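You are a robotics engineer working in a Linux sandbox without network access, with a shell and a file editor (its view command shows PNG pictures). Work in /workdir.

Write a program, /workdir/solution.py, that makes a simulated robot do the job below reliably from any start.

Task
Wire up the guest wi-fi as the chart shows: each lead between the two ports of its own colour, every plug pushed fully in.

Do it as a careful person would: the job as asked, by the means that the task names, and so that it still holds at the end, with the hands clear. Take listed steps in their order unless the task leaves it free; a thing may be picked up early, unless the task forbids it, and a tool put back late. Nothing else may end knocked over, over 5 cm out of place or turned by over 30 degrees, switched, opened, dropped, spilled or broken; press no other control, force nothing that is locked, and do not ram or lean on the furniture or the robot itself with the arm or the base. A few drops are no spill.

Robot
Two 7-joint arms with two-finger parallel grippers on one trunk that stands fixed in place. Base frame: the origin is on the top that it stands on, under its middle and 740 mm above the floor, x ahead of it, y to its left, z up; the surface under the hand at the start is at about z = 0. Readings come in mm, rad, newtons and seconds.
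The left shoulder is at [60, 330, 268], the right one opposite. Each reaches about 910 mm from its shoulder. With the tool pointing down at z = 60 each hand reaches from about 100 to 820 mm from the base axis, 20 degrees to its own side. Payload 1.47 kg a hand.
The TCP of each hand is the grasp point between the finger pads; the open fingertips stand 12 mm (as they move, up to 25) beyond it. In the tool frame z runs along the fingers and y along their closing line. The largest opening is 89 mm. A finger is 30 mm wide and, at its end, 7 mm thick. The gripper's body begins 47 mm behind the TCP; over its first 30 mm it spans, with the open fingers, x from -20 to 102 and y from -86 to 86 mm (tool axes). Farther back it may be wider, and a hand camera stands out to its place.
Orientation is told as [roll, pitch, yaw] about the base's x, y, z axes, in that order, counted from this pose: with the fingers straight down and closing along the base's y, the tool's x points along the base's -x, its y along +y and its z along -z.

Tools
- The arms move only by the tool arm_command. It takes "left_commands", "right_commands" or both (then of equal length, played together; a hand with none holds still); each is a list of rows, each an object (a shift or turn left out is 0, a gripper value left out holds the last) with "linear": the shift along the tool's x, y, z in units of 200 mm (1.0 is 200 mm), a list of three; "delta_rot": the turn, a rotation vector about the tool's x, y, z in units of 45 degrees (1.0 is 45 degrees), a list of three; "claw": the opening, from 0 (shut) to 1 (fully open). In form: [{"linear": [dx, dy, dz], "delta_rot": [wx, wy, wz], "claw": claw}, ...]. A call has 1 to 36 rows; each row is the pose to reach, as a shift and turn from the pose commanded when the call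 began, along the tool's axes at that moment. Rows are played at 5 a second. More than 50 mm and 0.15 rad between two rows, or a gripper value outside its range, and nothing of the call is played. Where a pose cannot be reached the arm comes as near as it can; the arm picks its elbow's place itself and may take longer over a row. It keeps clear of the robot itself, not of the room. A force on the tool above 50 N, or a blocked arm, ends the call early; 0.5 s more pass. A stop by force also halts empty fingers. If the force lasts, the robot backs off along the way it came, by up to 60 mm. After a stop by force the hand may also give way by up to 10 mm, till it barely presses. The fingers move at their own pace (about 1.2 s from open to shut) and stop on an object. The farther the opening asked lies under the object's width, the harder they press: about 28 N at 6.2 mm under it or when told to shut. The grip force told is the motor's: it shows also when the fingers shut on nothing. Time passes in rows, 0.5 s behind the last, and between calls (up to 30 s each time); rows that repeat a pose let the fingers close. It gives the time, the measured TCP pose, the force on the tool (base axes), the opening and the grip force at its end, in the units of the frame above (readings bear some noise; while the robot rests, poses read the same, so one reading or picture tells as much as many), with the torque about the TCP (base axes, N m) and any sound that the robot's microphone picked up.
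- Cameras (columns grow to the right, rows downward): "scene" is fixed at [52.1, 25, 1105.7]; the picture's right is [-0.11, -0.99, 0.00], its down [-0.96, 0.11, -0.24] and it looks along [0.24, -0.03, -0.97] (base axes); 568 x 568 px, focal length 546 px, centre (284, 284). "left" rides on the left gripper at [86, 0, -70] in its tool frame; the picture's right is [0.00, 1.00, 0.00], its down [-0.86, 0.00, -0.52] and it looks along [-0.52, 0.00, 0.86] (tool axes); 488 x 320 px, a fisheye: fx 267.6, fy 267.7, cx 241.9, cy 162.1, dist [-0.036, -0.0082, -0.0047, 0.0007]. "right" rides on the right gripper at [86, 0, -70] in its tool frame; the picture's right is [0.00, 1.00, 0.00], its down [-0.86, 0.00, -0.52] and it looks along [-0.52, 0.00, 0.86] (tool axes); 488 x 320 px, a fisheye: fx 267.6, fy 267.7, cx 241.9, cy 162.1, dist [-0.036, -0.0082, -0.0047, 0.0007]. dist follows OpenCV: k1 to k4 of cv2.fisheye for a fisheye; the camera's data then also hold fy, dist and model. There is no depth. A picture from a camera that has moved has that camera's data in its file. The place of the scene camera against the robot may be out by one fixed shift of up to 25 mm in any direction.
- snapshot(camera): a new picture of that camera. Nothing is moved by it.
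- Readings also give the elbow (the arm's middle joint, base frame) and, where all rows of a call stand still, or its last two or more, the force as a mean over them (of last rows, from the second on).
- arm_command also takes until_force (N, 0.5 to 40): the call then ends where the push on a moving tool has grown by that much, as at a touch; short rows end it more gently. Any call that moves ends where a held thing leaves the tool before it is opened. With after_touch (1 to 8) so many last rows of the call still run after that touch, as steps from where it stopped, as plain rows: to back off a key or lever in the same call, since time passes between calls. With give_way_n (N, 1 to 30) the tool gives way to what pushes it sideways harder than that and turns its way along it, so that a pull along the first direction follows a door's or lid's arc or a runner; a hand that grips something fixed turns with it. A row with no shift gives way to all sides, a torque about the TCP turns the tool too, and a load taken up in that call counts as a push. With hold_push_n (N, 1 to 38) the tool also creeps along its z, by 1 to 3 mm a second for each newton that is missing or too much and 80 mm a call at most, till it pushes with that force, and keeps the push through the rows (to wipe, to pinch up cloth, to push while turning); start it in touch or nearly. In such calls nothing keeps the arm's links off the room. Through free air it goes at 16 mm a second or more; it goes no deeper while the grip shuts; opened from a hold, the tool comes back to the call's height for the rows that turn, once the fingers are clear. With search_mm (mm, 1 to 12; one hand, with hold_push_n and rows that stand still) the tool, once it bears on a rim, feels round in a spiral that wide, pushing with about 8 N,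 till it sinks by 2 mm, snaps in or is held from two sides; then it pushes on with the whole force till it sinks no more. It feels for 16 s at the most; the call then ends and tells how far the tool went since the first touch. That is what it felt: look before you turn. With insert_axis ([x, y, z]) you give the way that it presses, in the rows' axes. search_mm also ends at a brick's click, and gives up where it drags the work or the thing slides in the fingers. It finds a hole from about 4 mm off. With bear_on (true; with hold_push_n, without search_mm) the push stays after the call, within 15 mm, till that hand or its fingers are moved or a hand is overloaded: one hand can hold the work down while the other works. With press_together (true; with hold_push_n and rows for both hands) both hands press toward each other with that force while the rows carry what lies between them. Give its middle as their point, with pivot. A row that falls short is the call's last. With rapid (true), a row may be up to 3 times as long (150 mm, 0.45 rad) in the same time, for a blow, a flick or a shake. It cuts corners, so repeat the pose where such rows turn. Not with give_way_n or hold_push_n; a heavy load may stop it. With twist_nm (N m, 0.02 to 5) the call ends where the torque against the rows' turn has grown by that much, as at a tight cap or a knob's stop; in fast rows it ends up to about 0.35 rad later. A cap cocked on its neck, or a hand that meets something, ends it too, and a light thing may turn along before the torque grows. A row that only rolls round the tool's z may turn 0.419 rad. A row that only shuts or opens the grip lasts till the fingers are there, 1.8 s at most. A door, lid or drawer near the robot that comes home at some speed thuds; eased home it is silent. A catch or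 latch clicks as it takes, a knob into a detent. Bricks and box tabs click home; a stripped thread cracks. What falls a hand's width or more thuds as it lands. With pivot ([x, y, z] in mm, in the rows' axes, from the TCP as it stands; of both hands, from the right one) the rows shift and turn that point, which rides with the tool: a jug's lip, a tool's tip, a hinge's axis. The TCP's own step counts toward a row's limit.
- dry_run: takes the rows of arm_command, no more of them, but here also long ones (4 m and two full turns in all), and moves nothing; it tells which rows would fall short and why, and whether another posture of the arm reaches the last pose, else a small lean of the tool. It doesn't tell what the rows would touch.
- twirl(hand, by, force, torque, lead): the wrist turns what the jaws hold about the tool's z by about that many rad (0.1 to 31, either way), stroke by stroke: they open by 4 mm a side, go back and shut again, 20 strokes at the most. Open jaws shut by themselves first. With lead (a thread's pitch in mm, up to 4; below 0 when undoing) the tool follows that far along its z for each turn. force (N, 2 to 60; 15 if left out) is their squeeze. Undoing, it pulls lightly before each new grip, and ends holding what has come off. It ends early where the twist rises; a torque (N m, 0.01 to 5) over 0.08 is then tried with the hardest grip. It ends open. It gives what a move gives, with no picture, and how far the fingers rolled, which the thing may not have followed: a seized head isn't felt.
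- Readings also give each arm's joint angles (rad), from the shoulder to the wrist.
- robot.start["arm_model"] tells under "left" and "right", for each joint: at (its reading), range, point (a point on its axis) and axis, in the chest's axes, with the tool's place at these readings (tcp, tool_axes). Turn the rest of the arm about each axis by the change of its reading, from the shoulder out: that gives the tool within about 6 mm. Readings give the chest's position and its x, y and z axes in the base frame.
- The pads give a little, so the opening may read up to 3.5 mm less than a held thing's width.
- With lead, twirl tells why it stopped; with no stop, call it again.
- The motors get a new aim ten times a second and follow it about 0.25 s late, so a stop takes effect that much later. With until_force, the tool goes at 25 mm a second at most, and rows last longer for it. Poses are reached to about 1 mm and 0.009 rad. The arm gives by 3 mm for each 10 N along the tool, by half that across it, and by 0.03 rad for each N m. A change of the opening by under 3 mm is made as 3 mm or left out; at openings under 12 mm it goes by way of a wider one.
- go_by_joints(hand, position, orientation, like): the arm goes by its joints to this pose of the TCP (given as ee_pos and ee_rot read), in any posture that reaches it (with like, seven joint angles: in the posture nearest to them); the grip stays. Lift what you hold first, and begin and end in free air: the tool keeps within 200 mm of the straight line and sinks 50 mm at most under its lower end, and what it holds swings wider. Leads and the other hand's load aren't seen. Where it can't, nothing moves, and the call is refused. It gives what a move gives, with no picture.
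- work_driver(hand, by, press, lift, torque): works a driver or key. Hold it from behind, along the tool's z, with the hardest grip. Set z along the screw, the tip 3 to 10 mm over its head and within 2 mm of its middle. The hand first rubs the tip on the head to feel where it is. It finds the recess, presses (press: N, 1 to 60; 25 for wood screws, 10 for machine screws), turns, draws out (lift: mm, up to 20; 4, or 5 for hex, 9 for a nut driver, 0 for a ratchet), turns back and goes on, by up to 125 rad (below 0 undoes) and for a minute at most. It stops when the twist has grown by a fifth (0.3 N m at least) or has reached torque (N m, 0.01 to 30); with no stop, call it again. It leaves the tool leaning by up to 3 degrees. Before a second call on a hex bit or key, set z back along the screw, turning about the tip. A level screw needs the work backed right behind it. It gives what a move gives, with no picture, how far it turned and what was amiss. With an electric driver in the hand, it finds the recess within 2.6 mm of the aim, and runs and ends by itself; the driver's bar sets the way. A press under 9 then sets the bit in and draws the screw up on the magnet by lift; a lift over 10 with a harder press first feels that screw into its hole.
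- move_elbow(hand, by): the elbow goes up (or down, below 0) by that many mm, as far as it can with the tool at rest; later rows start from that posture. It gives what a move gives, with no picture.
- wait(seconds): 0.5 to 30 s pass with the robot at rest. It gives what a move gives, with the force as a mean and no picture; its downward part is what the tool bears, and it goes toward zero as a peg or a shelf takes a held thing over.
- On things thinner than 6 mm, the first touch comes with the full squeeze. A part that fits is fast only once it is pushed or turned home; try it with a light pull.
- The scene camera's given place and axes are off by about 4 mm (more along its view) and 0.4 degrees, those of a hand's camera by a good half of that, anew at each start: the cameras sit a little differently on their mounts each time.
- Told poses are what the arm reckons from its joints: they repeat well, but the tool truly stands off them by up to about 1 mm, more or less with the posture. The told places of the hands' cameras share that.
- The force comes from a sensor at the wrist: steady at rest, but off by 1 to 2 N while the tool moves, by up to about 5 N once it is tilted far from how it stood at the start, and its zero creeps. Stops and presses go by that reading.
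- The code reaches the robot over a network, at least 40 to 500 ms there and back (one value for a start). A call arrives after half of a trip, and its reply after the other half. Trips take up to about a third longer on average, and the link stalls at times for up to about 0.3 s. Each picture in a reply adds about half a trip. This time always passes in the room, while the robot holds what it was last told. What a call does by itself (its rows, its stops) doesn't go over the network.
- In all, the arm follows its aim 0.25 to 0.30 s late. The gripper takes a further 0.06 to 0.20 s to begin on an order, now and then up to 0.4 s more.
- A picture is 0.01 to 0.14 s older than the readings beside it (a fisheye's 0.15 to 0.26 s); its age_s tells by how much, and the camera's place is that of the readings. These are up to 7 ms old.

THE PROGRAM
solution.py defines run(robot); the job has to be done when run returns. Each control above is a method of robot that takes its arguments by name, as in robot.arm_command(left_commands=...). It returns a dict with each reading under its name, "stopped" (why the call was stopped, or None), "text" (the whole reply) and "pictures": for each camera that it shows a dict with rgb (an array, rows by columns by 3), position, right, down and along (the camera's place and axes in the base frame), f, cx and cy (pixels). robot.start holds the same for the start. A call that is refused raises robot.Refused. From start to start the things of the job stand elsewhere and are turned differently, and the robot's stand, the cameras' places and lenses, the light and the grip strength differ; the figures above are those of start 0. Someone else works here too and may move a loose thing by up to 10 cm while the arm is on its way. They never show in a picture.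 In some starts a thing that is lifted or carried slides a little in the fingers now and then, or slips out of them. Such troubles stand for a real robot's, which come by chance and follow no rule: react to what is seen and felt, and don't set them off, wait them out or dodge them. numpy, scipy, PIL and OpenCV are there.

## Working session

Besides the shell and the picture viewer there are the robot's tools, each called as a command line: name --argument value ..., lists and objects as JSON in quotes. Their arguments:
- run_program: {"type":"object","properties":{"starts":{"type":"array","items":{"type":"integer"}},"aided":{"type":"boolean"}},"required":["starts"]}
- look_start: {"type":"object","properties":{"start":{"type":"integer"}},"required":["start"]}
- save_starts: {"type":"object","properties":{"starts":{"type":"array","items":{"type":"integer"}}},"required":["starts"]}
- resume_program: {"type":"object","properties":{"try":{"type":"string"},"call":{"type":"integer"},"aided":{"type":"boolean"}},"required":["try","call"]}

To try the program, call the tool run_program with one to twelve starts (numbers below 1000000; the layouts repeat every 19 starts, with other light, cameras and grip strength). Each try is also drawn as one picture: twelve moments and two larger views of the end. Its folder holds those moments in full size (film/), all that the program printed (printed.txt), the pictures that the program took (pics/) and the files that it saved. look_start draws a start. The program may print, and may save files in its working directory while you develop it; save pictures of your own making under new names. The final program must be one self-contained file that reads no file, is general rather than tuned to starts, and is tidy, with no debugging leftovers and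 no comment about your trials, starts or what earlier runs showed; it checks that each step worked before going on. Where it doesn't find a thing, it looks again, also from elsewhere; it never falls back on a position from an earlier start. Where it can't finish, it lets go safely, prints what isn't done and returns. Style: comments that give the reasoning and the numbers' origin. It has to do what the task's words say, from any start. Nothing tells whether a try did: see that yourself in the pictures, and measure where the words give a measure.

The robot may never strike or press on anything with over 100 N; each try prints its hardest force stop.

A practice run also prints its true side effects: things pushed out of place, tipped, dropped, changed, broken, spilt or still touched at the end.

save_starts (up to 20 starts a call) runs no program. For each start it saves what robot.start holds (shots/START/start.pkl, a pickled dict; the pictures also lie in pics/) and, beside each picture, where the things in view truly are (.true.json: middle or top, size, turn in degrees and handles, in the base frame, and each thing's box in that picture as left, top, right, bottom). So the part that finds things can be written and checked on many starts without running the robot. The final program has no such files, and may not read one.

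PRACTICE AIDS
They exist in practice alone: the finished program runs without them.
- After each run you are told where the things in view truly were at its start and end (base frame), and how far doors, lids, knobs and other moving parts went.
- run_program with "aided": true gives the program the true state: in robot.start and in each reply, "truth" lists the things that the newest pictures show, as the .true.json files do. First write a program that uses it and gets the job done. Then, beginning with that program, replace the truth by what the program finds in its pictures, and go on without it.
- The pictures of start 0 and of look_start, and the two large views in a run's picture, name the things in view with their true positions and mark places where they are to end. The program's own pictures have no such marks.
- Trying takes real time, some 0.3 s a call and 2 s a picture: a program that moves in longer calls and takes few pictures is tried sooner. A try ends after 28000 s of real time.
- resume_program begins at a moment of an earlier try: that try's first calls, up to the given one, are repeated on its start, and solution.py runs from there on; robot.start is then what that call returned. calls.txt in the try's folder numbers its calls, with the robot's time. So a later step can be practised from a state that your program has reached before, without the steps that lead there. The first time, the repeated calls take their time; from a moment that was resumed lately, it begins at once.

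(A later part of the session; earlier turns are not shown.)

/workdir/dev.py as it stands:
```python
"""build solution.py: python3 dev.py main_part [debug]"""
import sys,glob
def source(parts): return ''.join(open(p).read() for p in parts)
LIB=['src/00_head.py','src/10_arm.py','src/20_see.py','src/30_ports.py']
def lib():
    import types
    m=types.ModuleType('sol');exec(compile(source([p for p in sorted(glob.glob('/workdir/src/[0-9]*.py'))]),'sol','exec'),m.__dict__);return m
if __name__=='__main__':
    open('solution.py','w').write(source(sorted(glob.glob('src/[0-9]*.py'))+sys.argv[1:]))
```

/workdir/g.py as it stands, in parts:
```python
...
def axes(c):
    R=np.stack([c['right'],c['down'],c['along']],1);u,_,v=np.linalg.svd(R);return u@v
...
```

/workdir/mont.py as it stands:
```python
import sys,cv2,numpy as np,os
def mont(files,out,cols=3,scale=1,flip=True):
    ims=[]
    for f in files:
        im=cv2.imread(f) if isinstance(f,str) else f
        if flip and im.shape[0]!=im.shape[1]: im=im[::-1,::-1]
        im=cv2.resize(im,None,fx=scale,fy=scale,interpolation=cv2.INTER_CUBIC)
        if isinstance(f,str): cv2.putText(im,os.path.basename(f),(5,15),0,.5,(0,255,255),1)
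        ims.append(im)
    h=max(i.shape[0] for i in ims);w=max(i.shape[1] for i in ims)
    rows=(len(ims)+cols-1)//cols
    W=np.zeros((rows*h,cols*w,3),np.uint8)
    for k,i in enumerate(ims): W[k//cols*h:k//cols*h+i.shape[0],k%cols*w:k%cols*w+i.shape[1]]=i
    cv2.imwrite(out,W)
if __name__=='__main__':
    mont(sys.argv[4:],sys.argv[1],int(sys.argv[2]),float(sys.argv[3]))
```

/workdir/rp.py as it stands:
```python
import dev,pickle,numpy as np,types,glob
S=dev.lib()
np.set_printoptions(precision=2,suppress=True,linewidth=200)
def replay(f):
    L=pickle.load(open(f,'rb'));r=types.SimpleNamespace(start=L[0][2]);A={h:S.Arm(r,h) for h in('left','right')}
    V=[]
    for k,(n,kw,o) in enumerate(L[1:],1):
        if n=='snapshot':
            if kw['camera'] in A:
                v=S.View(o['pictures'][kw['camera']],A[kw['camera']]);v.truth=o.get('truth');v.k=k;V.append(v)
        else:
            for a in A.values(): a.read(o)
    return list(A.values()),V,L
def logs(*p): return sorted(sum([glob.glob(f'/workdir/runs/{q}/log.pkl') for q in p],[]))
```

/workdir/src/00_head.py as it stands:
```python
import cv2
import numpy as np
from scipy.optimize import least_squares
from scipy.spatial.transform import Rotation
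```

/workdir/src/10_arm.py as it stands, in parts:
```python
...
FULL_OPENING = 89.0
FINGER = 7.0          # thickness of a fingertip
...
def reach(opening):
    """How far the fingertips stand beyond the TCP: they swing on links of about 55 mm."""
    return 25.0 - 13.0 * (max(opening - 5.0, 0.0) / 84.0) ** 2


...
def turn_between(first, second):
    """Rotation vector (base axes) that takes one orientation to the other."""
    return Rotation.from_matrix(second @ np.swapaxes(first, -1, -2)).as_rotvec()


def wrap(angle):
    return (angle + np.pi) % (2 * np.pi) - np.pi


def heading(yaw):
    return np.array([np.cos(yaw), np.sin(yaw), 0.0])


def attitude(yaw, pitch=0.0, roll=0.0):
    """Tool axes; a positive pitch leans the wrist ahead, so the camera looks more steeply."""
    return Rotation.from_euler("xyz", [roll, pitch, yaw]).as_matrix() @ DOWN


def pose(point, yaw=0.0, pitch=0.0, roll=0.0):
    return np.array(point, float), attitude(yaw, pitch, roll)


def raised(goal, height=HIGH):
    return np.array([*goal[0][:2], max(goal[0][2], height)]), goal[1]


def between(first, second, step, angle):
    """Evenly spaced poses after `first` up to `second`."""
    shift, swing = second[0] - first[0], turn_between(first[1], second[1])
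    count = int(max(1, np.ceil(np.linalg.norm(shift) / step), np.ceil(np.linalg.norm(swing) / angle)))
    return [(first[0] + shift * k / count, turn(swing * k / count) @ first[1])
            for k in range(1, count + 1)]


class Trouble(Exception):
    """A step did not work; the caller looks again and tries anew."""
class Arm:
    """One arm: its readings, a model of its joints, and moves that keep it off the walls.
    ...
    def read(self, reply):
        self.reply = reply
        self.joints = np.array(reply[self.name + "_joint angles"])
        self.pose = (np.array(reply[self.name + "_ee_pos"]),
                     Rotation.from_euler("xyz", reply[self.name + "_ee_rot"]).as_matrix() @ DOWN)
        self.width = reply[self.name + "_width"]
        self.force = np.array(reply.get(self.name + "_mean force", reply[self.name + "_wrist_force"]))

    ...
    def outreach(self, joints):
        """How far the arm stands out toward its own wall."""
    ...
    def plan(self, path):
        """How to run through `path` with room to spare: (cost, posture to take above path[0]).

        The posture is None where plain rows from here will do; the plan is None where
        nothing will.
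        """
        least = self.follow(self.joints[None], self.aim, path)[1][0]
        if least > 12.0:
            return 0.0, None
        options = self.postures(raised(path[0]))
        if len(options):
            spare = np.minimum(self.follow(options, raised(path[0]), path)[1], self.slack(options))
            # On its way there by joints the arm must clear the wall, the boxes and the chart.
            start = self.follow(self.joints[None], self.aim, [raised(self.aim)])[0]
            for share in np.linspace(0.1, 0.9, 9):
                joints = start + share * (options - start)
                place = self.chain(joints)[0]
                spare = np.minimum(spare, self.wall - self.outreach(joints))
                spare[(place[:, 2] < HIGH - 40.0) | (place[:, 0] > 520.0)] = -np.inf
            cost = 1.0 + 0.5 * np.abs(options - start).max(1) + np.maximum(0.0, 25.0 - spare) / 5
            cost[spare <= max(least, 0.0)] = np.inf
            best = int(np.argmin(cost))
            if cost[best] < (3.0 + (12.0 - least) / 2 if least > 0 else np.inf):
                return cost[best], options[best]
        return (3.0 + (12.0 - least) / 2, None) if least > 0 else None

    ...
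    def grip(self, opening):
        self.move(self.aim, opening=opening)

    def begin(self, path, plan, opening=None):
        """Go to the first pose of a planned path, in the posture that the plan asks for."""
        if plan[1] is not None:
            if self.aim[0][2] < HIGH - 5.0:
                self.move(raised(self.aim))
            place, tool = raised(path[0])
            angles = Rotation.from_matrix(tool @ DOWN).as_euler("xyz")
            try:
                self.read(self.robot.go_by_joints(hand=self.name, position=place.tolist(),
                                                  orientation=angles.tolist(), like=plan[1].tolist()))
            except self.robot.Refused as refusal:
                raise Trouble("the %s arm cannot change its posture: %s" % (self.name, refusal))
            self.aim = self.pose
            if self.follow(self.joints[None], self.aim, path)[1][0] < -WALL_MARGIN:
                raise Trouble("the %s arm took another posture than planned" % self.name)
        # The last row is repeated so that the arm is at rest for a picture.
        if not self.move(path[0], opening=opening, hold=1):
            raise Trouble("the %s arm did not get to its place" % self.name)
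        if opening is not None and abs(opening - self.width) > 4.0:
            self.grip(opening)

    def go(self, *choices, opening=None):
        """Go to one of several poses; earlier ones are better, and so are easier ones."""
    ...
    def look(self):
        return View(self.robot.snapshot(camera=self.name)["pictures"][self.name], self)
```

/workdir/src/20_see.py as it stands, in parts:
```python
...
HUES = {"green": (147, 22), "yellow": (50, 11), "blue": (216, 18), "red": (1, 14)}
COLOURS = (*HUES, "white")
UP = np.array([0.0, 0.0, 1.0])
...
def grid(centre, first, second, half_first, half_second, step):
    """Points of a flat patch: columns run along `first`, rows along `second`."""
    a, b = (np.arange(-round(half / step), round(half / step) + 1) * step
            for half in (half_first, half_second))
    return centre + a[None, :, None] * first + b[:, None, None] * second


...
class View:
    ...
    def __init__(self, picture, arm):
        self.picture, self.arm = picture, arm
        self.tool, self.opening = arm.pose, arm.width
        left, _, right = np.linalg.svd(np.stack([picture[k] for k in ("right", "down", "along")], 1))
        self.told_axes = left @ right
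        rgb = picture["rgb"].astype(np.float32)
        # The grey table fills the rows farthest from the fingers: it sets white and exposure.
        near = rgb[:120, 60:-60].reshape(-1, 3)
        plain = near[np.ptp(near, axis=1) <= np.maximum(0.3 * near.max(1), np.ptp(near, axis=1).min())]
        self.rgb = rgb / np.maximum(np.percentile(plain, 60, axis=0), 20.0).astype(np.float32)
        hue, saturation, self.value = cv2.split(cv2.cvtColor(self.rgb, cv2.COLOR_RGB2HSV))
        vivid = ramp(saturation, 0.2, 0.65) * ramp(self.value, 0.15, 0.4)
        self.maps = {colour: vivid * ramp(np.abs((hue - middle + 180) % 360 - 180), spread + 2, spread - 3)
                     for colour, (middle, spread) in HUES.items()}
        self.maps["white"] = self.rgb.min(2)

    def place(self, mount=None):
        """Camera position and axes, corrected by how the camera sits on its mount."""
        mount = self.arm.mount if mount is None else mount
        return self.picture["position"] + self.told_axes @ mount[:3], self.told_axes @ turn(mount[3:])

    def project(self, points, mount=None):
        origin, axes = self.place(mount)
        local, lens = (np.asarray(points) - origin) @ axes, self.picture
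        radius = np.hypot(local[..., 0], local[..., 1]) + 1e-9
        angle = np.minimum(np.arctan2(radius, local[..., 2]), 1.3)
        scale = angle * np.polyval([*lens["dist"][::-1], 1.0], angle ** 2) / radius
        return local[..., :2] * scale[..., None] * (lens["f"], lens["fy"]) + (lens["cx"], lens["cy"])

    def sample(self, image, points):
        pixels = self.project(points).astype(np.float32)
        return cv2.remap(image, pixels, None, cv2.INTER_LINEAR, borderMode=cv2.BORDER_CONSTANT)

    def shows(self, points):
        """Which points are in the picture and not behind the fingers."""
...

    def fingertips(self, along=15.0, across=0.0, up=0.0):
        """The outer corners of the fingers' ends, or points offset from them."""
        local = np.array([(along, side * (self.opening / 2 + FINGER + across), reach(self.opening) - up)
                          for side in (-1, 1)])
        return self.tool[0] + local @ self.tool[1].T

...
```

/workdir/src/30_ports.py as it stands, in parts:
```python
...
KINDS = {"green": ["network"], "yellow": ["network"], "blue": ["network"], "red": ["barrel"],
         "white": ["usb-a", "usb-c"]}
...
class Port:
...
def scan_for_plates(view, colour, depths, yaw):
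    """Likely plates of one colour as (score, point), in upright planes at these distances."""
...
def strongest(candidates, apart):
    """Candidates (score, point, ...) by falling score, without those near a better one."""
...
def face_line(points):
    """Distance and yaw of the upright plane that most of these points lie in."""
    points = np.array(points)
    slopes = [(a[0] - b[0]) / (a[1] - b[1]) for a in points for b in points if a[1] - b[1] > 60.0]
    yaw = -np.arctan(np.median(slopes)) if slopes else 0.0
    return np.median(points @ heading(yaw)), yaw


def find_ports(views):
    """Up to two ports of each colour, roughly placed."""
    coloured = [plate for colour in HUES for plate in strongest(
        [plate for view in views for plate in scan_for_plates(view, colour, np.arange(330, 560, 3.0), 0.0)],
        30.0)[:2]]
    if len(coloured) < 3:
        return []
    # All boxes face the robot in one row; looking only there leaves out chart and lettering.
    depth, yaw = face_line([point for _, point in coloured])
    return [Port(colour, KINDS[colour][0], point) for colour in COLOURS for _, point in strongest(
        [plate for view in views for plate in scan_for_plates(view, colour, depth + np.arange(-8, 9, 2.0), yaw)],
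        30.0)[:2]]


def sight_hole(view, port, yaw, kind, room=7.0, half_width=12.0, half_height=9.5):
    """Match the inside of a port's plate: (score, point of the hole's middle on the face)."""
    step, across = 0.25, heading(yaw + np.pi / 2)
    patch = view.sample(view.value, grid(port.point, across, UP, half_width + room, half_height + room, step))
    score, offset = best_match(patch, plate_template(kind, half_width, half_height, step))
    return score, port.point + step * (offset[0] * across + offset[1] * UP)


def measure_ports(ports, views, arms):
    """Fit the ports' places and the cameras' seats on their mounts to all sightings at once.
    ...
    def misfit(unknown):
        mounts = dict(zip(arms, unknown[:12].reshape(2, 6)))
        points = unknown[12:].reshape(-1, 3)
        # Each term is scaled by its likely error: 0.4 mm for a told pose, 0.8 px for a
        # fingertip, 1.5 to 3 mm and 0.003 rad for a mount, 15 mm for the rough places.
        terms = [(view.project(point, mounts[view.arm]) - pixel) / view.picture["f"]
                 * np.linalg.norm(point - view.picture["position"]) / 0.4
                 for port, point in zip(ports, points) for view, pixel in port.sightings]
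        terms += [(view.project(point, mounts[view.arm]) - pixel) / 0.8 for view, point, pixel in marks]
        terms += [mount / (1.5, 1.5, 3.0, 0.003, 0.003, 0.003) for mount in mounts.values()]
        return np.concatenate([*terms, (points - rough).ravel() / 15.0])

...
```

```bash
cd /workdir; cat > src/40_plugs.py <<'E'

# ----------------------------------------------------------------------------- plugs

# Width, height and length of a plug's body and the length of its metal tip, in mm.
Size = namedtuple("Size", "width height length tip")
SIZES = {"network": Size(15.0, 13.0, 25.0, 12.0), "barrel": Size(12.0, 12.0, 24.5, 9.5),
         "usb-a": Size(17.0, 10.0, 25.0, 9.0), "usb-c": Size(13.0, 9.0, 23.0, 6.5)}


class Plug:
    """A plug lying on the table: `point` is under the middle of its body's front face."""

    def __init__(self, colour, kind, point, yaw, score, view):
        self.colour, self.kind, self.size = colour, kind, SIZES[kind]
        self.point, self.yaw, self.score, self.view = point, yaw, score, view
        self.middle = self.at(-self.size.length / 2)

    def at(self, ahead, left=0.0, up=0.0):
        """Points given in the plug's own axes."""
        ahead, left, up = (np.asarray(v)[..., None] for v in (ahead, left, up))
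        return self.point + ahead * heading(self.yaw) + left * heading(self.yaw + np.pi / 2) + up * UP


def outline_score(view, colour, size, places, gap):
    """How well a plug's outline fits the picture at each place (x, y of its middle, yaw).

    Pairs of points `gap` inside and outside the outline are compared. Sharp edges count
    and slow changes do not, so a white plug is found in the hand's shadow as well.
    """
    width, length = size.width / 2, size.length / 2
    edges = [(a, side * width, 0, side) for side in (-1, 1) for a in np.linspace(2 - length, length - 2, 6)]
    edges += [(length, b * (width - 1.5), 1, 0) for b in (-1, -0.8, 0.8, 1)]
    edges += [(-length, b * (width - 1.0), -1, 0) for b in (-1, 1)]
    # The neck and the cord tell the rear from the front.
    edges += [(-length - back, side * half, 0, side) for side in (-1, 1)
              for back, half in ((5, 3.3), (10, 2.6), (15, 2.0), (20, 2.0))]
    edges = np.array(edges)
    spin = np.exp(1j * places[:, 2:])
    spot = (places[:, :1] + 1j * places[:, 1:2]) + spin * (edges[:, 0] + 1j * edges[:, 1])
    normal = spin * (edges[:, 2] + 1j * edges[:, 3])
    body = edges[:, 0] >= -length
    top = np.where(body, size.height, size.height / 2) + np.zeros(spot.shape)
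    # A side that faces the camera is seen down to the table.
    facing = body & ((complex(*view.place()[0][:2]) - spot) * normal.conj()).real.__gt__(0)
    inner = spot - np.where(body, gap, np.abs(edges[:, 1])) * normal
    outer = spot + np.where(body, gap, gap + 1.0) * normal
    points = np.stack([np.stack([inner.real, inner.imag, top], -1),
                       np.stack([outer.real, outer.imag, top * ~facing], -1)]).reshape(-1, len(edges), 3)
    if colour == "white":
        (inside, outside), (tinted, beside) = np.moveaxis(
            view.sample(view.grey, points).reshape(2, -1, len(edges), 2), -1, 0)
        # White plastic is at least 1.25 times as bright as the table beside it.
        contrast = (1 - tinted) * np.maximum(np.tanh((inside - outside) / 0.22), beside - 0.5)
    else:
        inside, outside = view.sample(view.maps[colour], points).reshape(2, -1, len(edges))
        contrast = inside - outside
    parts = np.stack([part.mean(1) for part in np.split(contrast, [6, 12, 16, 18], axis=1)])
    return (0.22, 0.22, 0.16, 0.08, 0.22) @ parts + 0.1 * parts[[0, 1, 4]].min(0)


def fit_plug(view, colour, kind, middle):
    """The best fitting plug of this kind near a point, from coarse to fine."""
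    size = SIZES[kind]
    pixel = np.linalg.norm(middle - view.place()[0]) / view.picture["f"]
    best = np.array([*middle[:2], 0.0])
    for span, swing, turns, gap in ((6.0, np.pi, 31, 2.5), (2.4, 0.15, 7, 1.5), (0.9, 0.05, 7, 1.0)):
        shifts = np.linspace(-span, span, 7)
        places = best + np.stack(np.meshgrid(shifts, shifts, np.linspace(-swing, swing, turns)), -1).reshape(-1, 3)
        scores = outline_score(view, colour, size, places, max(gap, 1.7 * pixel))
        best = places[np.argmax(scores)]
        if scores.max() < 0.3:
            break
    point = np.array([*best[:2], 0.0]) + size.length / 2 * heading(best[2])
    return Plug(colour, kind, point, wrap(best[2]), scores.max(), view)


def find_plugs(view, allowed):
    """Loose plugs in one picture; `allowed` tells where on the table they may lie."""
    step, origin = 2.0, view.place()[0]
    points = grid(np.array([origin[0], origin[1], 7.0]), *np.eye(3)[:2], *[min(1.5 * origin[2], 420.0)] * 2, step)
    usable = view.sees_table(points) & allowed(points)
    grey = view.sample(view.grey, points)
    plugs = []
    for colour in COLOURS:
        if colour == "white":
            plain = (1 - grey[..., 1]) * usable + 1e-4
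            near, far = (cv2.GaussianBlur(grey[..., 0] * plain, (0, 0), sigma) / cv2.GaussianBlur(plain, (0, 0), sigma)
                         for sigma in (3.0 / step, 9.0 / step))
            blobs = (near - far) * 8 * plain
        else:
            blobs = cv2.GaussianBlur(view.sample(view.maps[colour], points), (0, 0), 4.5 / step)
        peaks = usable & (blobs > 0.5) & (blobs == cv2.dilate(blobs, np.ones((9, 9))))
        seeds = strongest(list(zip(blobs[peaks], points[peaks])), 12.0)[:8]
        fits = [fit_plug(view, colour, kind, seed) for _, seed in seeds for kind in KINDS[colour]]
        plugs += [entry[2] for entry in strongest([(p.score, p.middle, p) for p in fits if p.score > 0.35], 14.0)]
    return plugs
E
sed -i 's/((complex(\*view.place()\[0\]\[:2\]) - spot) \* normal.conj()).real.__gt__(0)/(((complex(*view.place()[0][:2]) - spot) * normal.conj()).real > 0)/' src/40_plugs.py
python3 - <<'E'
s=open('src/00_head.py').read()
if 'namedtuple' not in s: s="from collections import namedtuple\n\n"+s
open('src/00_head.py','w').write(s)
s=open('src/20_see.py').read()
s=s.replace('''        self.maps["white"] = self.rgb.min(2)
''','''        # For white things: the logarithm of the brightness, and how coloured a pixel is instead.
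        self.grey = np.dstack([np.log(self.rgb.mean(2) + 0.02), np.maximum.reduce(list(self.maps.values()))])
        self.maps["white"] = self.rgb.min(2)
''')
s=s.replace('''    def fingertips(self''','''    def sees_table(self, points):
        """Which points on the table are shown steeply enough to judge what lies there."""
        offset = points - self.place()[0]
        return self.shows(points) & (np.hypot(offset[..., 0], offset[..., 1]) < -1.4 * offset[..., 2])

    def fingertips(self''')
open('src/20_see.py','w').write(s)
s=open('src/30_ports.py').read()
s=s.replace('''        return np.concatenate([*terms, (points - rough).ravel() / 15.0])''','''        # The boxes stand in one row with their ports at one height.
        line = np.polyval(np.polyfit(points[:, 1], points[:, 0], 1), points[:, 1])
        return np.concatenate([*terms, points[:, 0] - line, points[:, 2] - points[:, 2].mean(),
                               (points - rough).ravel() / 15.0])''')
open('src/30_ports.py','w').write(s)
E
cat > t_p.py <<'E'
from rp import *
import time,sys,cv2
from mont import mont
R=[];FP=[];miss=[];ims=[]
def crop(v,P,txt,pl=None):
    u,w=v.project(P);im=cv2.getRectSubPix(v.picture['rgb'][:,:,::-1].copy(),(100,100),(float(u),float(w)));im=cv2.resize(im,None,fx=2,fy=2,interpolation=cv2.INTER_CUBIC)
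    if pl:
        z=pl.size;c=v.project(pl.at([0,0,-z.length,-z.length,-z.length-15],[z.width/2,-z.width/2,-z.width/2,z.width/2,0],z.height))
        for q in c: cv2.circle(im,tuple(np.round((q-(u,w)+50)*2-.5).astype(int)),1,(255,0,255),-1)
    im=im[::-1,::-1].copy();cv2.putText(im,txt,(2,12),0,.4,(0,0,0),1);ims.append(im)
T0=0;N=0
for f in logs('007*','008*'):
    arms,V,L=replay(f)
    if len(V)<5: continue
    sv=[v for v in V if v.opening>80 and v.tool[0][2]<195]
    ports=S.find_ports(sv[:2]);S.measure_ports(ports,sv,arms)
    T={tuple(t['centre']):t for v in V for t in v.truth if 'plug' in t['name']}
    ok=lambda p:(p[...,0]<408)&(p[...,0]>110)&(np.hypot(p[...,0]-60,np.abs(p[...,1])-330)>80)
    for v in V:
        if v in sv: continue
        t0=time.time();P=S.find_plugs(v,ok);T0+=time.time()-t0;N+=1
        used=set()
        for t in T.values():
            yaw=np.radians(t['yaw']+90);c=np.array(t['centre'],float);c[2]=0;col=t['name'].split()[0]
            kind=S.KINDS[col][0] if col!='white' else ('usb-a' if t['size'][0]>15 else 'usb-c')
            front=c+(8 if kind=='usb-c' else 7)*S.heading(yaw)
            m=[p for p in P if p.colour==col and np.linalg.norm(p.point-front)<28]
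            vis=v.sees_table(np.array([front+d*S.heading(yaw)+[0,0,7] for d in (3,-45)])).all()
            loc=(front-v.tool[0])@v.tool[1];hover=abs(loc[1])<5 and abs(loc[0]+21)<6 and v.tool[0][2]<100
            if m:
                p=max(m,key=lambda p:p.score);used.add(p);d=p.point-front
                e=(d@S.heading(yaw),d@S.heading(yaw+np.pi/2),np.degrees(S.wrap(p.yaw-yaw)))
                if vis:
                    R.append((kind,hover,p.score,*e,p.kind==kind))
                    if abs(e[0])>4 or abs(e[1])>3 or abs(e[2])>10 or p.kind!=kind or p.score<.5: crop(v,c,'%s %d %s %.2f %.0f %.0f %.0f'%(f[23:-8],v.k,p.kind[-3:],p.score,*e),p)
            elif vis: miss.append(kind);crop(v,c,'MISS %s %d'%(f[23:-8],v.k))
        for p in P:
            if p not in used:
                FP.append((p.colour,round(p.score,2)))
                if p.score>.45: crop(v,p.middle,'FP %s %d %s %.2f'%(f[23:-8],v.k,p.colour,p.score),p)
print(T0/N,'s per view; miss',miss,'FP',sorted(FP,key=lambda x:-x[1])[:25])
for k in S.SIZES:
    for h in (1,0):
        r=np.array([x[2:] for x in R if x[0]==k and x[1]==h],float)
        print(k,h,len(r),'score',np.percentile(r[:,0],[0,5,50]),'mean',np.median(r[:,1:4],0),'std',r[:,1:4].std(0),'max',np.abs(r[:,1:4]).max(0),'kind',r[:,4].mean())
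print(len(ims));mont(ims[:48],'view/a.png',8,1,flip=False)
E
python3 t_p.py
```

```text
0.15987705831174498 s per view; miss ['usb-a'] FP [('white', np.float64(0.81)), ('white', np.float64(0.79)), ('white', np.float64(0.77)), ('white', np.float64(0.74)), ('white', np.float64(0.74)), ('white', np.float64(0.74)), ('white', np.float64(0.71)), ('white', np.float64(0.71)), ('yellow', np.float64(0.71)), ('white', np.float64(0.71)), ('white', np.float64(0.7)), ('white', np.float64(0.7)), ('white', np.float64(0.69)), ('red', np.float64(0.69)), ('white', np.float64(0.69)), ('white', np.float64(0.69)), ('white', np.float64(0.68)), ('white', np.float64(0.68)), ('white', np.float64(0.67)), ('white', np.float64(0.67)), ('white', np.float64(0.67)), ('white', np.float64(0.67)), ('white', np.float64(0.66)), ('white', np.float64(0.66)), ('white', np.float64(0.66))]
network 1 58 score [0.64 0.74 0.99] mean [-2.06 -0.11 -0.  ] std [0.83 0.49 0.78] max [3.65 1.16 3.  ] kind 1.0
network 0 281 score [0.38 0.76 0.9 ] mean [-1.86 -0.43 -0.09] std [0.97 2.14 1.69] max [ 5.04 12.78 12.82] kind 1.0
barrel 1 20 score [0.79 0.86 0.95] mean [-0.14 -0.07  0.07] std [0.57 0.48 0.46] max [1.37 1.01 1.  ] kind 1.0
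barrel 0 104 score [0.64 0.78 0.89] mean [-0.11  0.29 -0.09] std [0.92 2.04 1.96] max [ 2.22  6.27 10.27] kind 1.0
usb-a 1 8 score [0.98 0.98 0.99] mean [-0.2   0.02 -0.07] std [0.23 0.62 0.65] max [0.48 1.46 1.82] kind 1.0
usb-a 0 27 score [0.88 0.89 0.95] mean [ 0.35 -0.39 -0.14] std [0.81 1.73 1.86] max [1.77 3.32 3.86] kind 0.5925925925925926
usb-c 1 9 score [0.99 0.99 1.  ] mean [-0.54  0.29  0.05] std [0.75 0.51 1.01] max [2.44 1.25 1.91] kind 1.0
usb-c 0 38 score [0.89 0.9  0.94] mean [-0.59  0.2   0.09] std [0.93 1.83 2.21] max [2.42 5.44 4.91] kind 1.0
467
```

View /workdir/view/a.png

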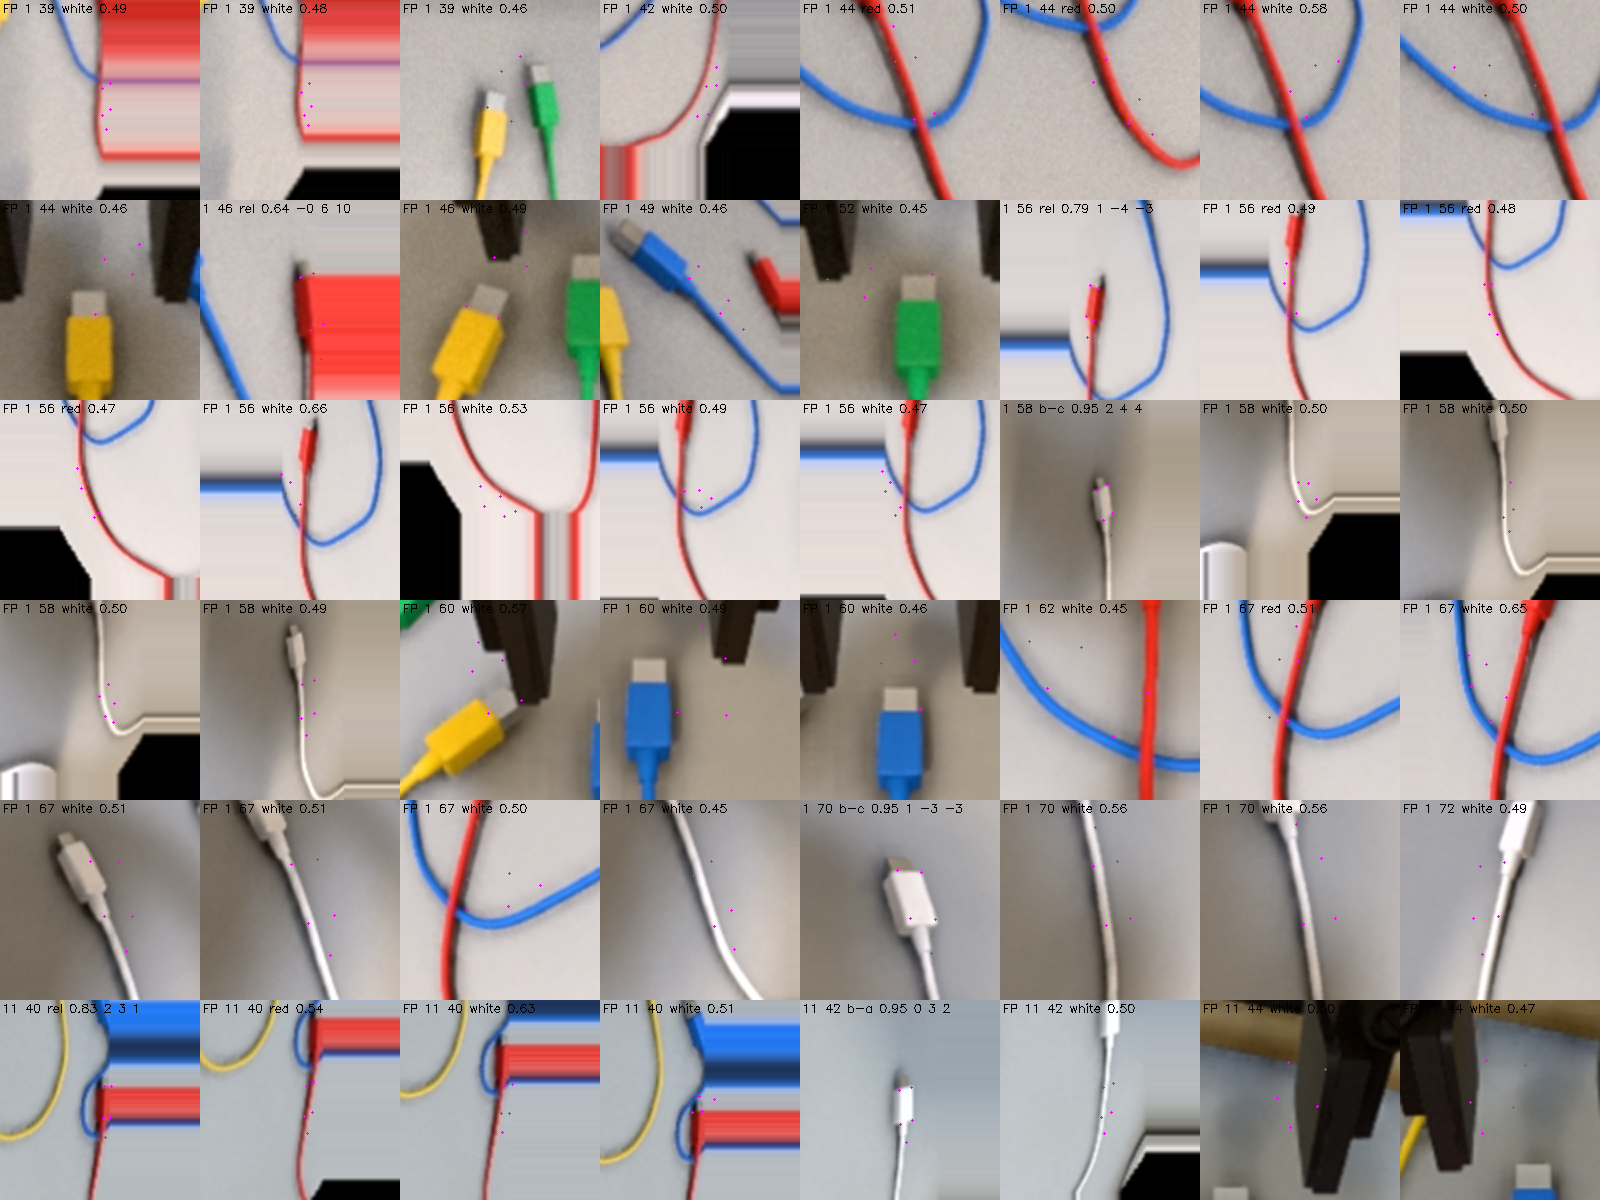

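```bash
cd /workdir; python3 - <<'E'
s=open('src/40_plugs.py').read()
s=s.replace('''SIZES = {"network": Size(15.0, 13.0, 25.0, 12.0), "barrel": Size(12.0, 12.0, 24.5, 9.5),
         "usb-a": Size(17.0, 10.0, 25.0, 9.0), "usb-c": Size(13.0, 9.0, 23.0, 6.5)}''','''SIZES = {"network": Size(15.0, 13.0, 25.0, 14.0), "barrel": Size(12.0, 12.0, 25.0, 11.0),
         "usb-a": Size(17.0, 10.0, 25.0, 10.0), "usb-c": Size(13.0, 9.0, 23.0, 7.5)}''')
i=s.index("    inner = spot -");j=s.index("def fit_plug")
s=s[:i]+'''    inner = spot - np.where(body, gap, np.abs(edges[:, 1])) * normal
    core = spot - np.where(body, width, np.abs(edges[:, 1])) * normal
    outer = spot + np.where(body, gap, gap + 1.0) * normal
    points = np.concatenate([np.stack([flat.real, flat.imag, height], -1)
                             for flat, height in ((inner, top), (core, top), (outer, top * ~facing))])
    if colour == "white":
        level, tint = np.moveaxis(view.sample(view.grey, points).reshape(3, -1, len(edges), 2), -1, 0)
        # White plastic is at least 1.25 times as bright as the table beside it.
        step = np.tanh((level[:2].min(0) - level[2]) / 0.22)
        contrast = (1 - tint[:2].max(0)) * np.where(tint[2] > 0.5, 0.4, step)
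    else:
        level = view.sample(view.maps[colour], points).reshape(3, -1, len(edges))
        contrast = level[:2].min(0) - level[2]
    parts = np.stack([part.mean(1) for part in np.split(contrast, [6, 12, 16, 18], axis=1)])
    return (0.18, 0.18, 0.14, 0.06, 0.18) @ parts + 0.26 * np.sort(parts[[0, 1, 2, 4]], axis=0)[:2].mean(0)


'''+s[j:]
s=s.replace('''        plugs += [entry[2] for entry in strongest([(p.score, p.middle, p) for p in fits if p.score > 0.35], 14.0)]''','''        fits = [(plug.score, plug.middle, plug) for plug in fits if plug.score > 0.45 and plug.shown_in(view)]
        plugs += [plug for _, _, plug in strongest(fits, 22.0)]''')
s=s.replace('''

def outline_score''','''
    def shown_in(self, view):
        return view.sees_table(self.at([0, 0, -25, -25, -40], [-10, 10, -10, 10, 0], 7.0)).all()


def outline_score''')
open('src/40_plugs.py','w').write(s)
E
sed -i "s/(8 if kind=='usb-c' else 7)/({'usb-c':7.5,'network':5.5}.get(kind,7))/; s/vis=v.sees_table.*/vis=S.Plug(col,kind,front,yaw,0,v).shown_in(v)/; s/abs(e\[1\])>3 or abs(e\[2\])>10 or p.kind!=kind or p.score<.5/abs(e[1])>5 or abs(e[2])>10 or p.score<.68/; s/round(p.score,2)/round(float(p.score),2)/; s/p.score>.45/p.score>.5/" t_p.py; python3 t_p.py
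```

```text
0.20092508527967665 s per view; miss ['network', 'network', 'network', 'usb-a'] FP [('white', 0.78), ('red', 0.57), ('white', 0.56), ('red', 0.56), ('white', 0.56), ('white', 0.54), ('white', 0.54), ('red', 0.53), ('white', 0.52), ('white', 0.52), ('white', 0.52), ('white', 0.51), ('white', 0.51), ('white', 0.49), ('red', 0.49), ('white', 0.49), ('red', 0.48), ('red', 0.48), ('white', 0.48), ('white', 0.48), ('white', 0.47), ('white', 0.47), ('white', 0.47), ('white', 0.47), ('white', 0.47)]
network 1 57 score [0.69 0.77 0.99] mean [-0.6  -0.13 -0.09] std [0.82 0.52 0.7 ] max [2.15 1.16 1.27] kind 1.0
network 0 279 score [0.53 0.75 0.9 ] mean [-0.36 -0.4  -0.05] std [0.95 2.12 1.72] max [ 3.29 13.02 13.77] kind 1.0
barrel 1 20 score [0.8  0.87 0.96] mean [-0.05  0.   -0.  ] std [0.54 0.48 0.55] max [1.11 1.24 1.09] kind 1.0
barrel 0 97 score [0.75 0.81 0.9 ] mean [ 0.07  0.3  -0.05] std [0.93 1.81 1.41] max [2.29 4.42 5.09] kind 1.0
usb-a 1 8 score [0.96 0.97 0.99] mean [-0.07 -0.01  0.02] std [0.25 0.39 0.46] max [0.4  0.7  1.09] kind 1.0
usb-a 0 26 score [0.85 0.85 0.95] mean [0.53 0.52 0.09] std [1.58 1.53 1.66] max [7.42 3.32 3.86] kind 0.6538461538461539
usb-c 1 9 score [0.98 0.98 0.99] mean [-0.04  0.29  0.05] std [0.72 0.42 0.78] max [1.94 0.82 1.23] kind 1.0
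usb-c 0 38 score [0.86 0.89 0.94] mean [0.01 0.11 0.09] std [0.97 1.8  2.21] max [2.15 5.64 5.77] kind 1.0
25
```

View /workdir/view/a.png

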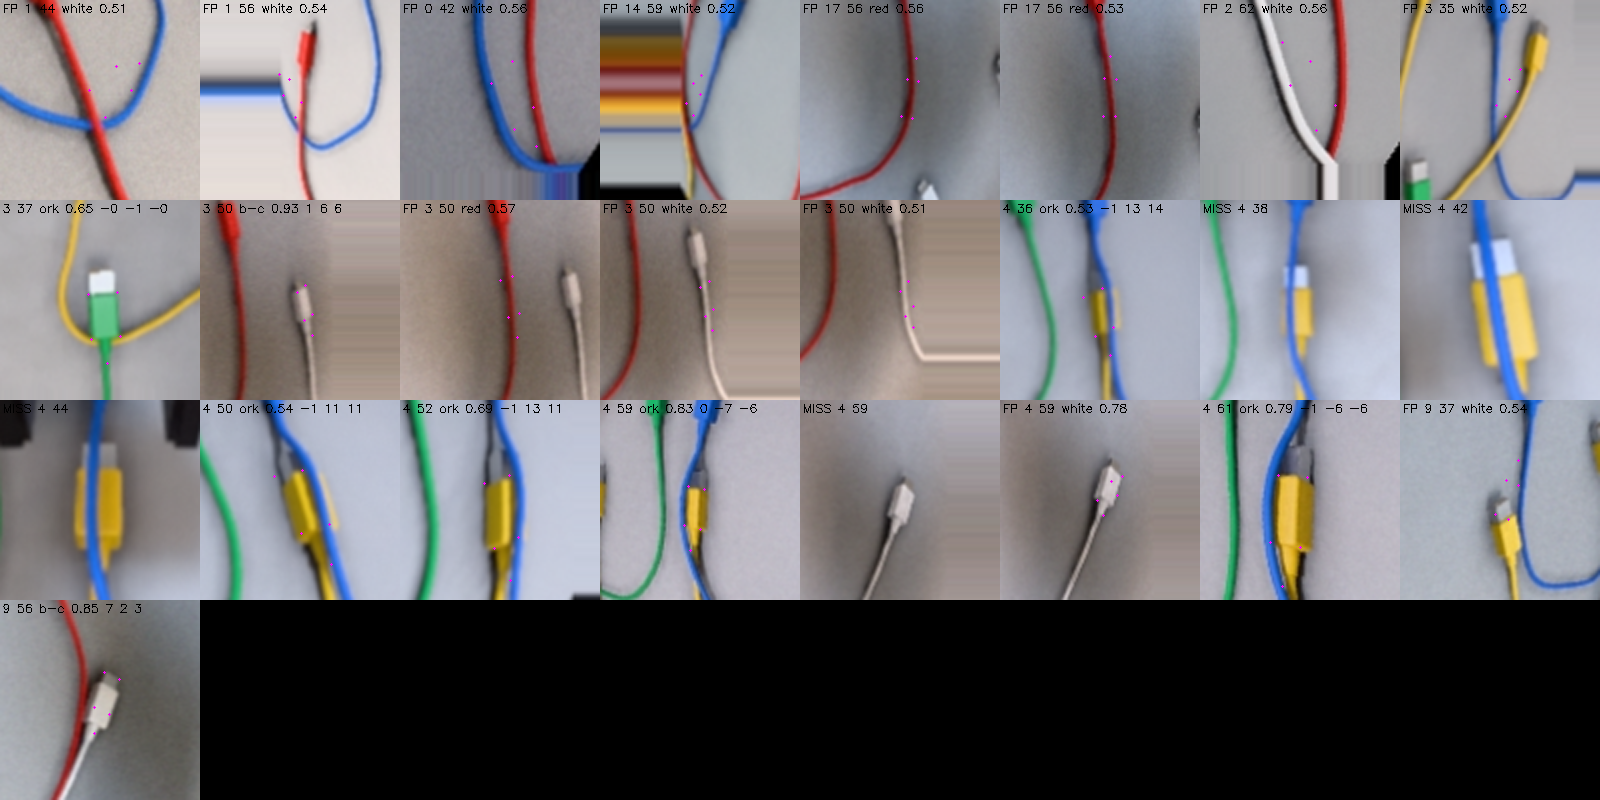

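```bash
cd /workdir; python3 - <<'E'
s=open('src/30_ports.py').read()
i=s.index("def find_ports(");j=s.index("def sight_hole")
s=s[:i]+'''def find_row(views):
    """Distance and yaw of the boxes' fronts, from the coloured plates; None if too few show."""
    plates = [plate for colour in HUES for plate in strongest(
        [plate for view in views for plate in scan_for_plates(view, colour, np.arange(330, 560, 3.0), 0.0)],
        30.0)[:2]]
    return face_line([point for _, point in plates]) if len(plates) >= 3 else None


def find_ports(views, depth, yaw):
    """Up to two ports of each colour. Looking only along the row leaves out chart and lettering."""
    return [Port(colour, KINDS[colour][0], point) for colour in COLOURS for _, point in strongest(
        [plate for view in views for plate in scan_for_plates(view, colour, depth + np.arange(-8, 9, 2.0), yaw)],
        30.0)[:2]]


'''+s[j:]
open('src/30_ports.py','w').write(s)
s=open('src/10_arm.py').read()
s=s.replace("cost[spare <= max(least, 0.0)] = np.inf","cost[spare <= (least + 5.0 if least > 0 else 0.0)] = np.inf")
s=s.replace('''        if opening is not None and abs(opening - self.width) > 4.0:
            self.grip(opening)
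''','''        if not near(self.aim, self.pose, 2.0, 0.02):
            # A push may have left the commanded pose elsewhere; in free air the reading is right.
            self.aim = self.pose
            self.move(path[0], hold=1)
        if opening is not None and abs(opening - self.width) > 4.0:
            self.grip(opening)
''')
s=s.replace('''def between(first''','''def near(first, second, distance, angle):
    return (np.linalg.norm(first[0] - second[0]) < distance
            and np.linalg.norm(turn_between(first[1], second[1])) < angle)


def between(first''')
s=s.replace('''        self.reply = reply
''','''        self.snapped = "snap" in reply["text"]
''')
open('src/10_arm.py','w').write(s)
s=open('src/40_plugs.py').read()
s+='''

def clutter(view, points):
    """Where a patch of table (1 mm a point) is covered by some lead."""
    level, tint = np.moveaxis(view.sample(view.grey, points), -1, 0)
    level = np.clip(150 + 60 * level, 0, 255).astype(np.uint8)
    bright = level.astype(int) - cv2.medianBlur(level, 17) > 11     # a fifth brighter: white cord
    return ((tint > 0.5) | bright) & view.shows(points)


def surroundings(plug):
    """Places (ahead, left) in the plug's axes where other things lie beside it, and on it."""
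    view, size = plug.view, plug.size
    ahead, left = np.meshgrid(np.arange(-65.0, 31.0), np.arange(-40.0, 41.0))
    points = plug.at(ahead, left, 3.0)
    # The plug itself hides a strip of the table on the side away from the camera.
    slant = (view.place()[0] - plug.middle) @ heading(plug.yaw + np.pi / 2) / view.place()[0][2]
    own = np.any([np.abs(left + slant * (up - 3.0)) < size.width / 2 + 1.5
                  for up in (0.0, size.height)], 0)
    beside = clutter(view, points) & ~own
    top = plug.at(ahead, left, size.height + 2.0)
    foreign = np.max([view.sample(view.maps[colour], top) for colour in HUES if colour != plug.colour], 0) > 0.6
    if plug.colour != "white":
        foreign |= (view.sample(view.maps[plug.colour], top) < 0.2) & (ahead < -4) & (ahead > 2 - size.length)
    upon = foreign & (np.abs(left) < size.width / 2 - 3.5) & (ahead > -size.length - 6) & (ahead < size.tip)
    return (np.stack([ahead[where], left[where]], 1) for where in (beside, upon))
'''
open('src/40_plugs.py','w').write(s)
E
cat > src/50_grasp.py <<'E'

# ----------------------------------------------------------------------------- grasps

TRAVEL = 95.0         # TCP height at which fingers and a held plug clear the plugs already in
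HOVER = 70.0          # from this far back along the tool the camera sees round the plug
# With the fingers' middle this far behind the plug's front, 6 mm of the body stay free
# of the 30 mm wide fingers, so the plug may creep in them and still go home.
PUSH_GRIP = 21.0
DEEP, SHALLOW = 1.3, 4.8      # fingertips just over the table, or just over a 4 mm cord on it


class Grasp:
    """A way to take a lying plug by its sides.

    `back` is how far behind the plug's front the fingertips' middle comes, `floor` how high
    over the table, `spare` how much wider than the plug they open. `lean` tips the wrist
    toward the plug's front, which reaches plugs close to the robot; `flip` puts the
    camera on the front's side. Only an upright grasp at PUSH_GRIP serves to plug in.
    """

    def __init__(self, plug, back, floor, spare, lean=0.0, flip=False):
        self.plug, self.back, self.floor, self.lean, self.flip = plug, back, floor, lean, flip
        self.opening = plug.size.width + spare
        self.style = (back, floor, lean, flip)
        self.can_push = back == PUSH_GRIP and not lean and not flip
        self.pose = self.pose_for(plug.point, plug.yaw)
        self.cost = 0.0

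    def pose_for(self, point, yaw):
        """The tool's pose when the plug's front stands over `point` at this yaw."""
        tool = attitude(yaw + np.pi, -self.lean) if self.flip else attitude(yaw, self.lean)
        tips = point - self.back * heading(yaw) + (self.floor + 15.0 * abs(np.sin(self.lean))) * UP
        return tips - reach(self.plug.size.width) * tool[:, 2], tool

    def hull(self, goal):
        """Points all over fingers, knuckles and the gripper's underside at a pose."""
        half = self.opening / 2
        slices = ((25.0, -15, 15, half + FINGER), (3.0, -15, 15, half + 13.0),
                  (-15.0, -19, 19, half + 28.0), (-47.0, -20, 102, half + 45.0))
        local = [(x, y, z) for z, front, rear, out in slices
                 for x in np.linspace(front, rear, 4) for y in np.linspace(-out, out, 9)]
        return goal[0] + np.array(local) @ goal[1].T

    def under_fingers(self, places, margin):
        """Which places (ahead, left) lie where the fingers come down or close."""
        return ((np.abs(places[:, 0] + self.back) < 15.0 + margin)
                & (np.abs(places[:, 1]) < self.opening / 2 + FINGER + margin))


def hover(goal):
    return goal[0] - HOVER * goal[1][:, 2], goal[1]


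def possible_grasps(plug, others):
    """Grasps of a plug, each with a cost for what lies in the fingers' way."""
    beside, upon = surroundings(plug)
    # Other plugs with their stiff necks are too tall to reach over.
    bodies = np.array([other.at(ahead, left * other.size.width / 2) - plug.point for other in others
                       for ahead in np.linspace(-36, other.size.tip, 10) for left in (-1, 0, 1)]).reshape(-1, 3)
    bodies = bodies @ np.stack([heading(plug.yaw), heading(plug.yaw + np.pi / 2)], 1)
    styles = [(PUSH_GRIP, 0.0, False, 0.0), (PUSH_GRIP, 0.3, False, 4.0), (PUSH_GRIP, 0.55, False, 4.5),
              (32.0, 0.0, False, 5.0), (3.0, 0.0, False, 5.0), (8.0, -0.3, False, 5.0),
              (13.0, 0.0, True, 5.0), (PUSH_GRIP, 0.3, True, 5.0), (PUSH_GRIP, 0.55, True, 5.5),
              (8.0, -0.3, True, 5.5), (8.0, -0.55, True, 6.0)]
    grasps = []
    for back, lean, flip, effort in styles:
        options = [Grasp(plug, back, floor, spare, lean, flip)
                   for floor in (DEEP, SHALLOW) for spare in (13.0, 9.0, 5.5)]
        for grasp in options:
            cords = np.count_nonzero(grasp.under_fingers(beside, 1.0))
            grasp.cost = (effort + (13.0 - (grasp.opening - plug.size.width)) / 10
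                          + (2.0 if grasp.floor == SHALLOW else 0.0)
                          + (1.0 if grasp.floor == SHALLOW else 6.0) * min(cords / 12, 1.0)
                          + 8.0 * min(np.count_nonzero(grasp.under_fingers(upon, 1.0)) / 15, 1.0)
                          + 12.0 * grasp.under_fingers(bodies, 1.5).any())
        for floor in (DEEP, SHALLOW):
            grasps.append(min((g for g in options if g.floor == floor), key=lambda g: g.cost))
    return grasps, len(upon) > 15
E
cat > src/60_job.py <<'E'

# ----------------------------------------------------------------------------- the job

WALL_GAP = 218.0      # the side walls stand this far beyond the outermost ports
HANDS_APART = 250.0   # sideways; each gripper is 172 mm wide
ACROSS = 110.0        # how far a hand may work beyond the robot's middle
SURE = 0.62           # cords and shadows fit a plug's outline less well than this
# Millimetres that the arm gives for each newton at the tool (ahead, left, up). A push ahead
# also makes it dip, which would jam the plug if the command did not rise with it.
GIVE = np.array([[0.5, 0.0, 0.22], [0.0, 0.25, 0.0], [0.22, 0.0, 0.33]])
PUSHES = (12, 18, 24, 30, 35, 40, 44, 46, 46)    # plugs need 5 to 45 N; the arm stops at 50

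Move = namedtuple("Move", "cost arm grasp port path plan plugs_in")


class Job:
    def __init__(self, robot):
        self.arms = [Arm(robot, "left"), Arm(robot, "right")]
        for arm in self.arms:
            # Until the ports tell more, go no farther out than now or than the shoulder needs.
            arm.wall = max(490.0, arm.outreach(arm.joints[None])[0] + 10.0)
        self.ports, self.plugs, self.views = [], [], []
        self.failures = []      # (where a plug lay, style of the grasp that failed there)
        self.searches = 0

    # ---- places

    def set_row(self, depth, yaw):
        self.face, self.yaw = depth, yaw
        self.ahead, self.across = heading(yaw), heading(yaw + np.pi / 2)

    def before_row(self, distance, sideways, height):
        return (self.face - distance) * self.ahead + sideways * self.across + height * UP

    def on_table(self, points):
        """Where a loose plug may lie: before the board, between the walls, off the arms' feet."""
        free = (points @ self.ahead < self.face - 7.0) & (points[..., 0] > 90.0)
        for arm in self.arms:
            free &= (arm.side * points[..., 1] < arm.wall + 15.0) \
                & (np.linalg.norm((points - arm.shoulder)[..., :2], axis=-1) > 80.0)
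        return free

    def clear_of_row(self, points):
        """Whether the hand's points, coming from above, miss the boxes and the plugs in them."""
        distance = self.face - points @ self.ahead
        hit = (distance < 5.0) & (points[:, 2] < 88.0)
        for port in self.ports:
            if port.filled:
                hit |= (distance < 42.0) & (np.abs((points - port.point) @ self.across) < 11.0) \
                    & (points[:, 2] < port.point[2] + 10.0)
        return not hit.any()

    def make_room(self, arm, path):
        """Send the other hand aside if this one is going to need the place."""
        other = self.arms[arm is self.arms[0]]
        needed = max(other.side * goal[0][1] for goal in [arm.aim, *path]) + HANDS_APART
        if other.side * other.aim[0][1] < needed:
            other.go(*[pose((x, other.side * max(y, needed + 5.0), 190.0))
                       for x, y in ((340, 270), (360, 200), (360, 340), (390, 270))])

    def look_from(self, arm, choices, opening=None):
        """A picture from one of these poses, or None where the arm has no room for any."""
        try:
            self.make_room(arm, choices)
            arm.go(*choices, opening=opening)
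        except Trouble:
            return None
        self.views.append(arm.look())
        return self.views[-1]

    def nearer_arm(self, sideways):
        return self.arms[int(sideways < 0)]

    # ---- finding the ports

    def first_look(self):
        """Find the row of boxes from where the cameras see their fronts."""
        for places in (((340, 170, -0.3), (350, 140, -0.2), (340, 250, -0.2), (380, 130, -0.2)),
                       ((310, 140, -0.15), (330, 130, 0.0)), ((420, 140, -0.3), (440, 130, -0.2))):
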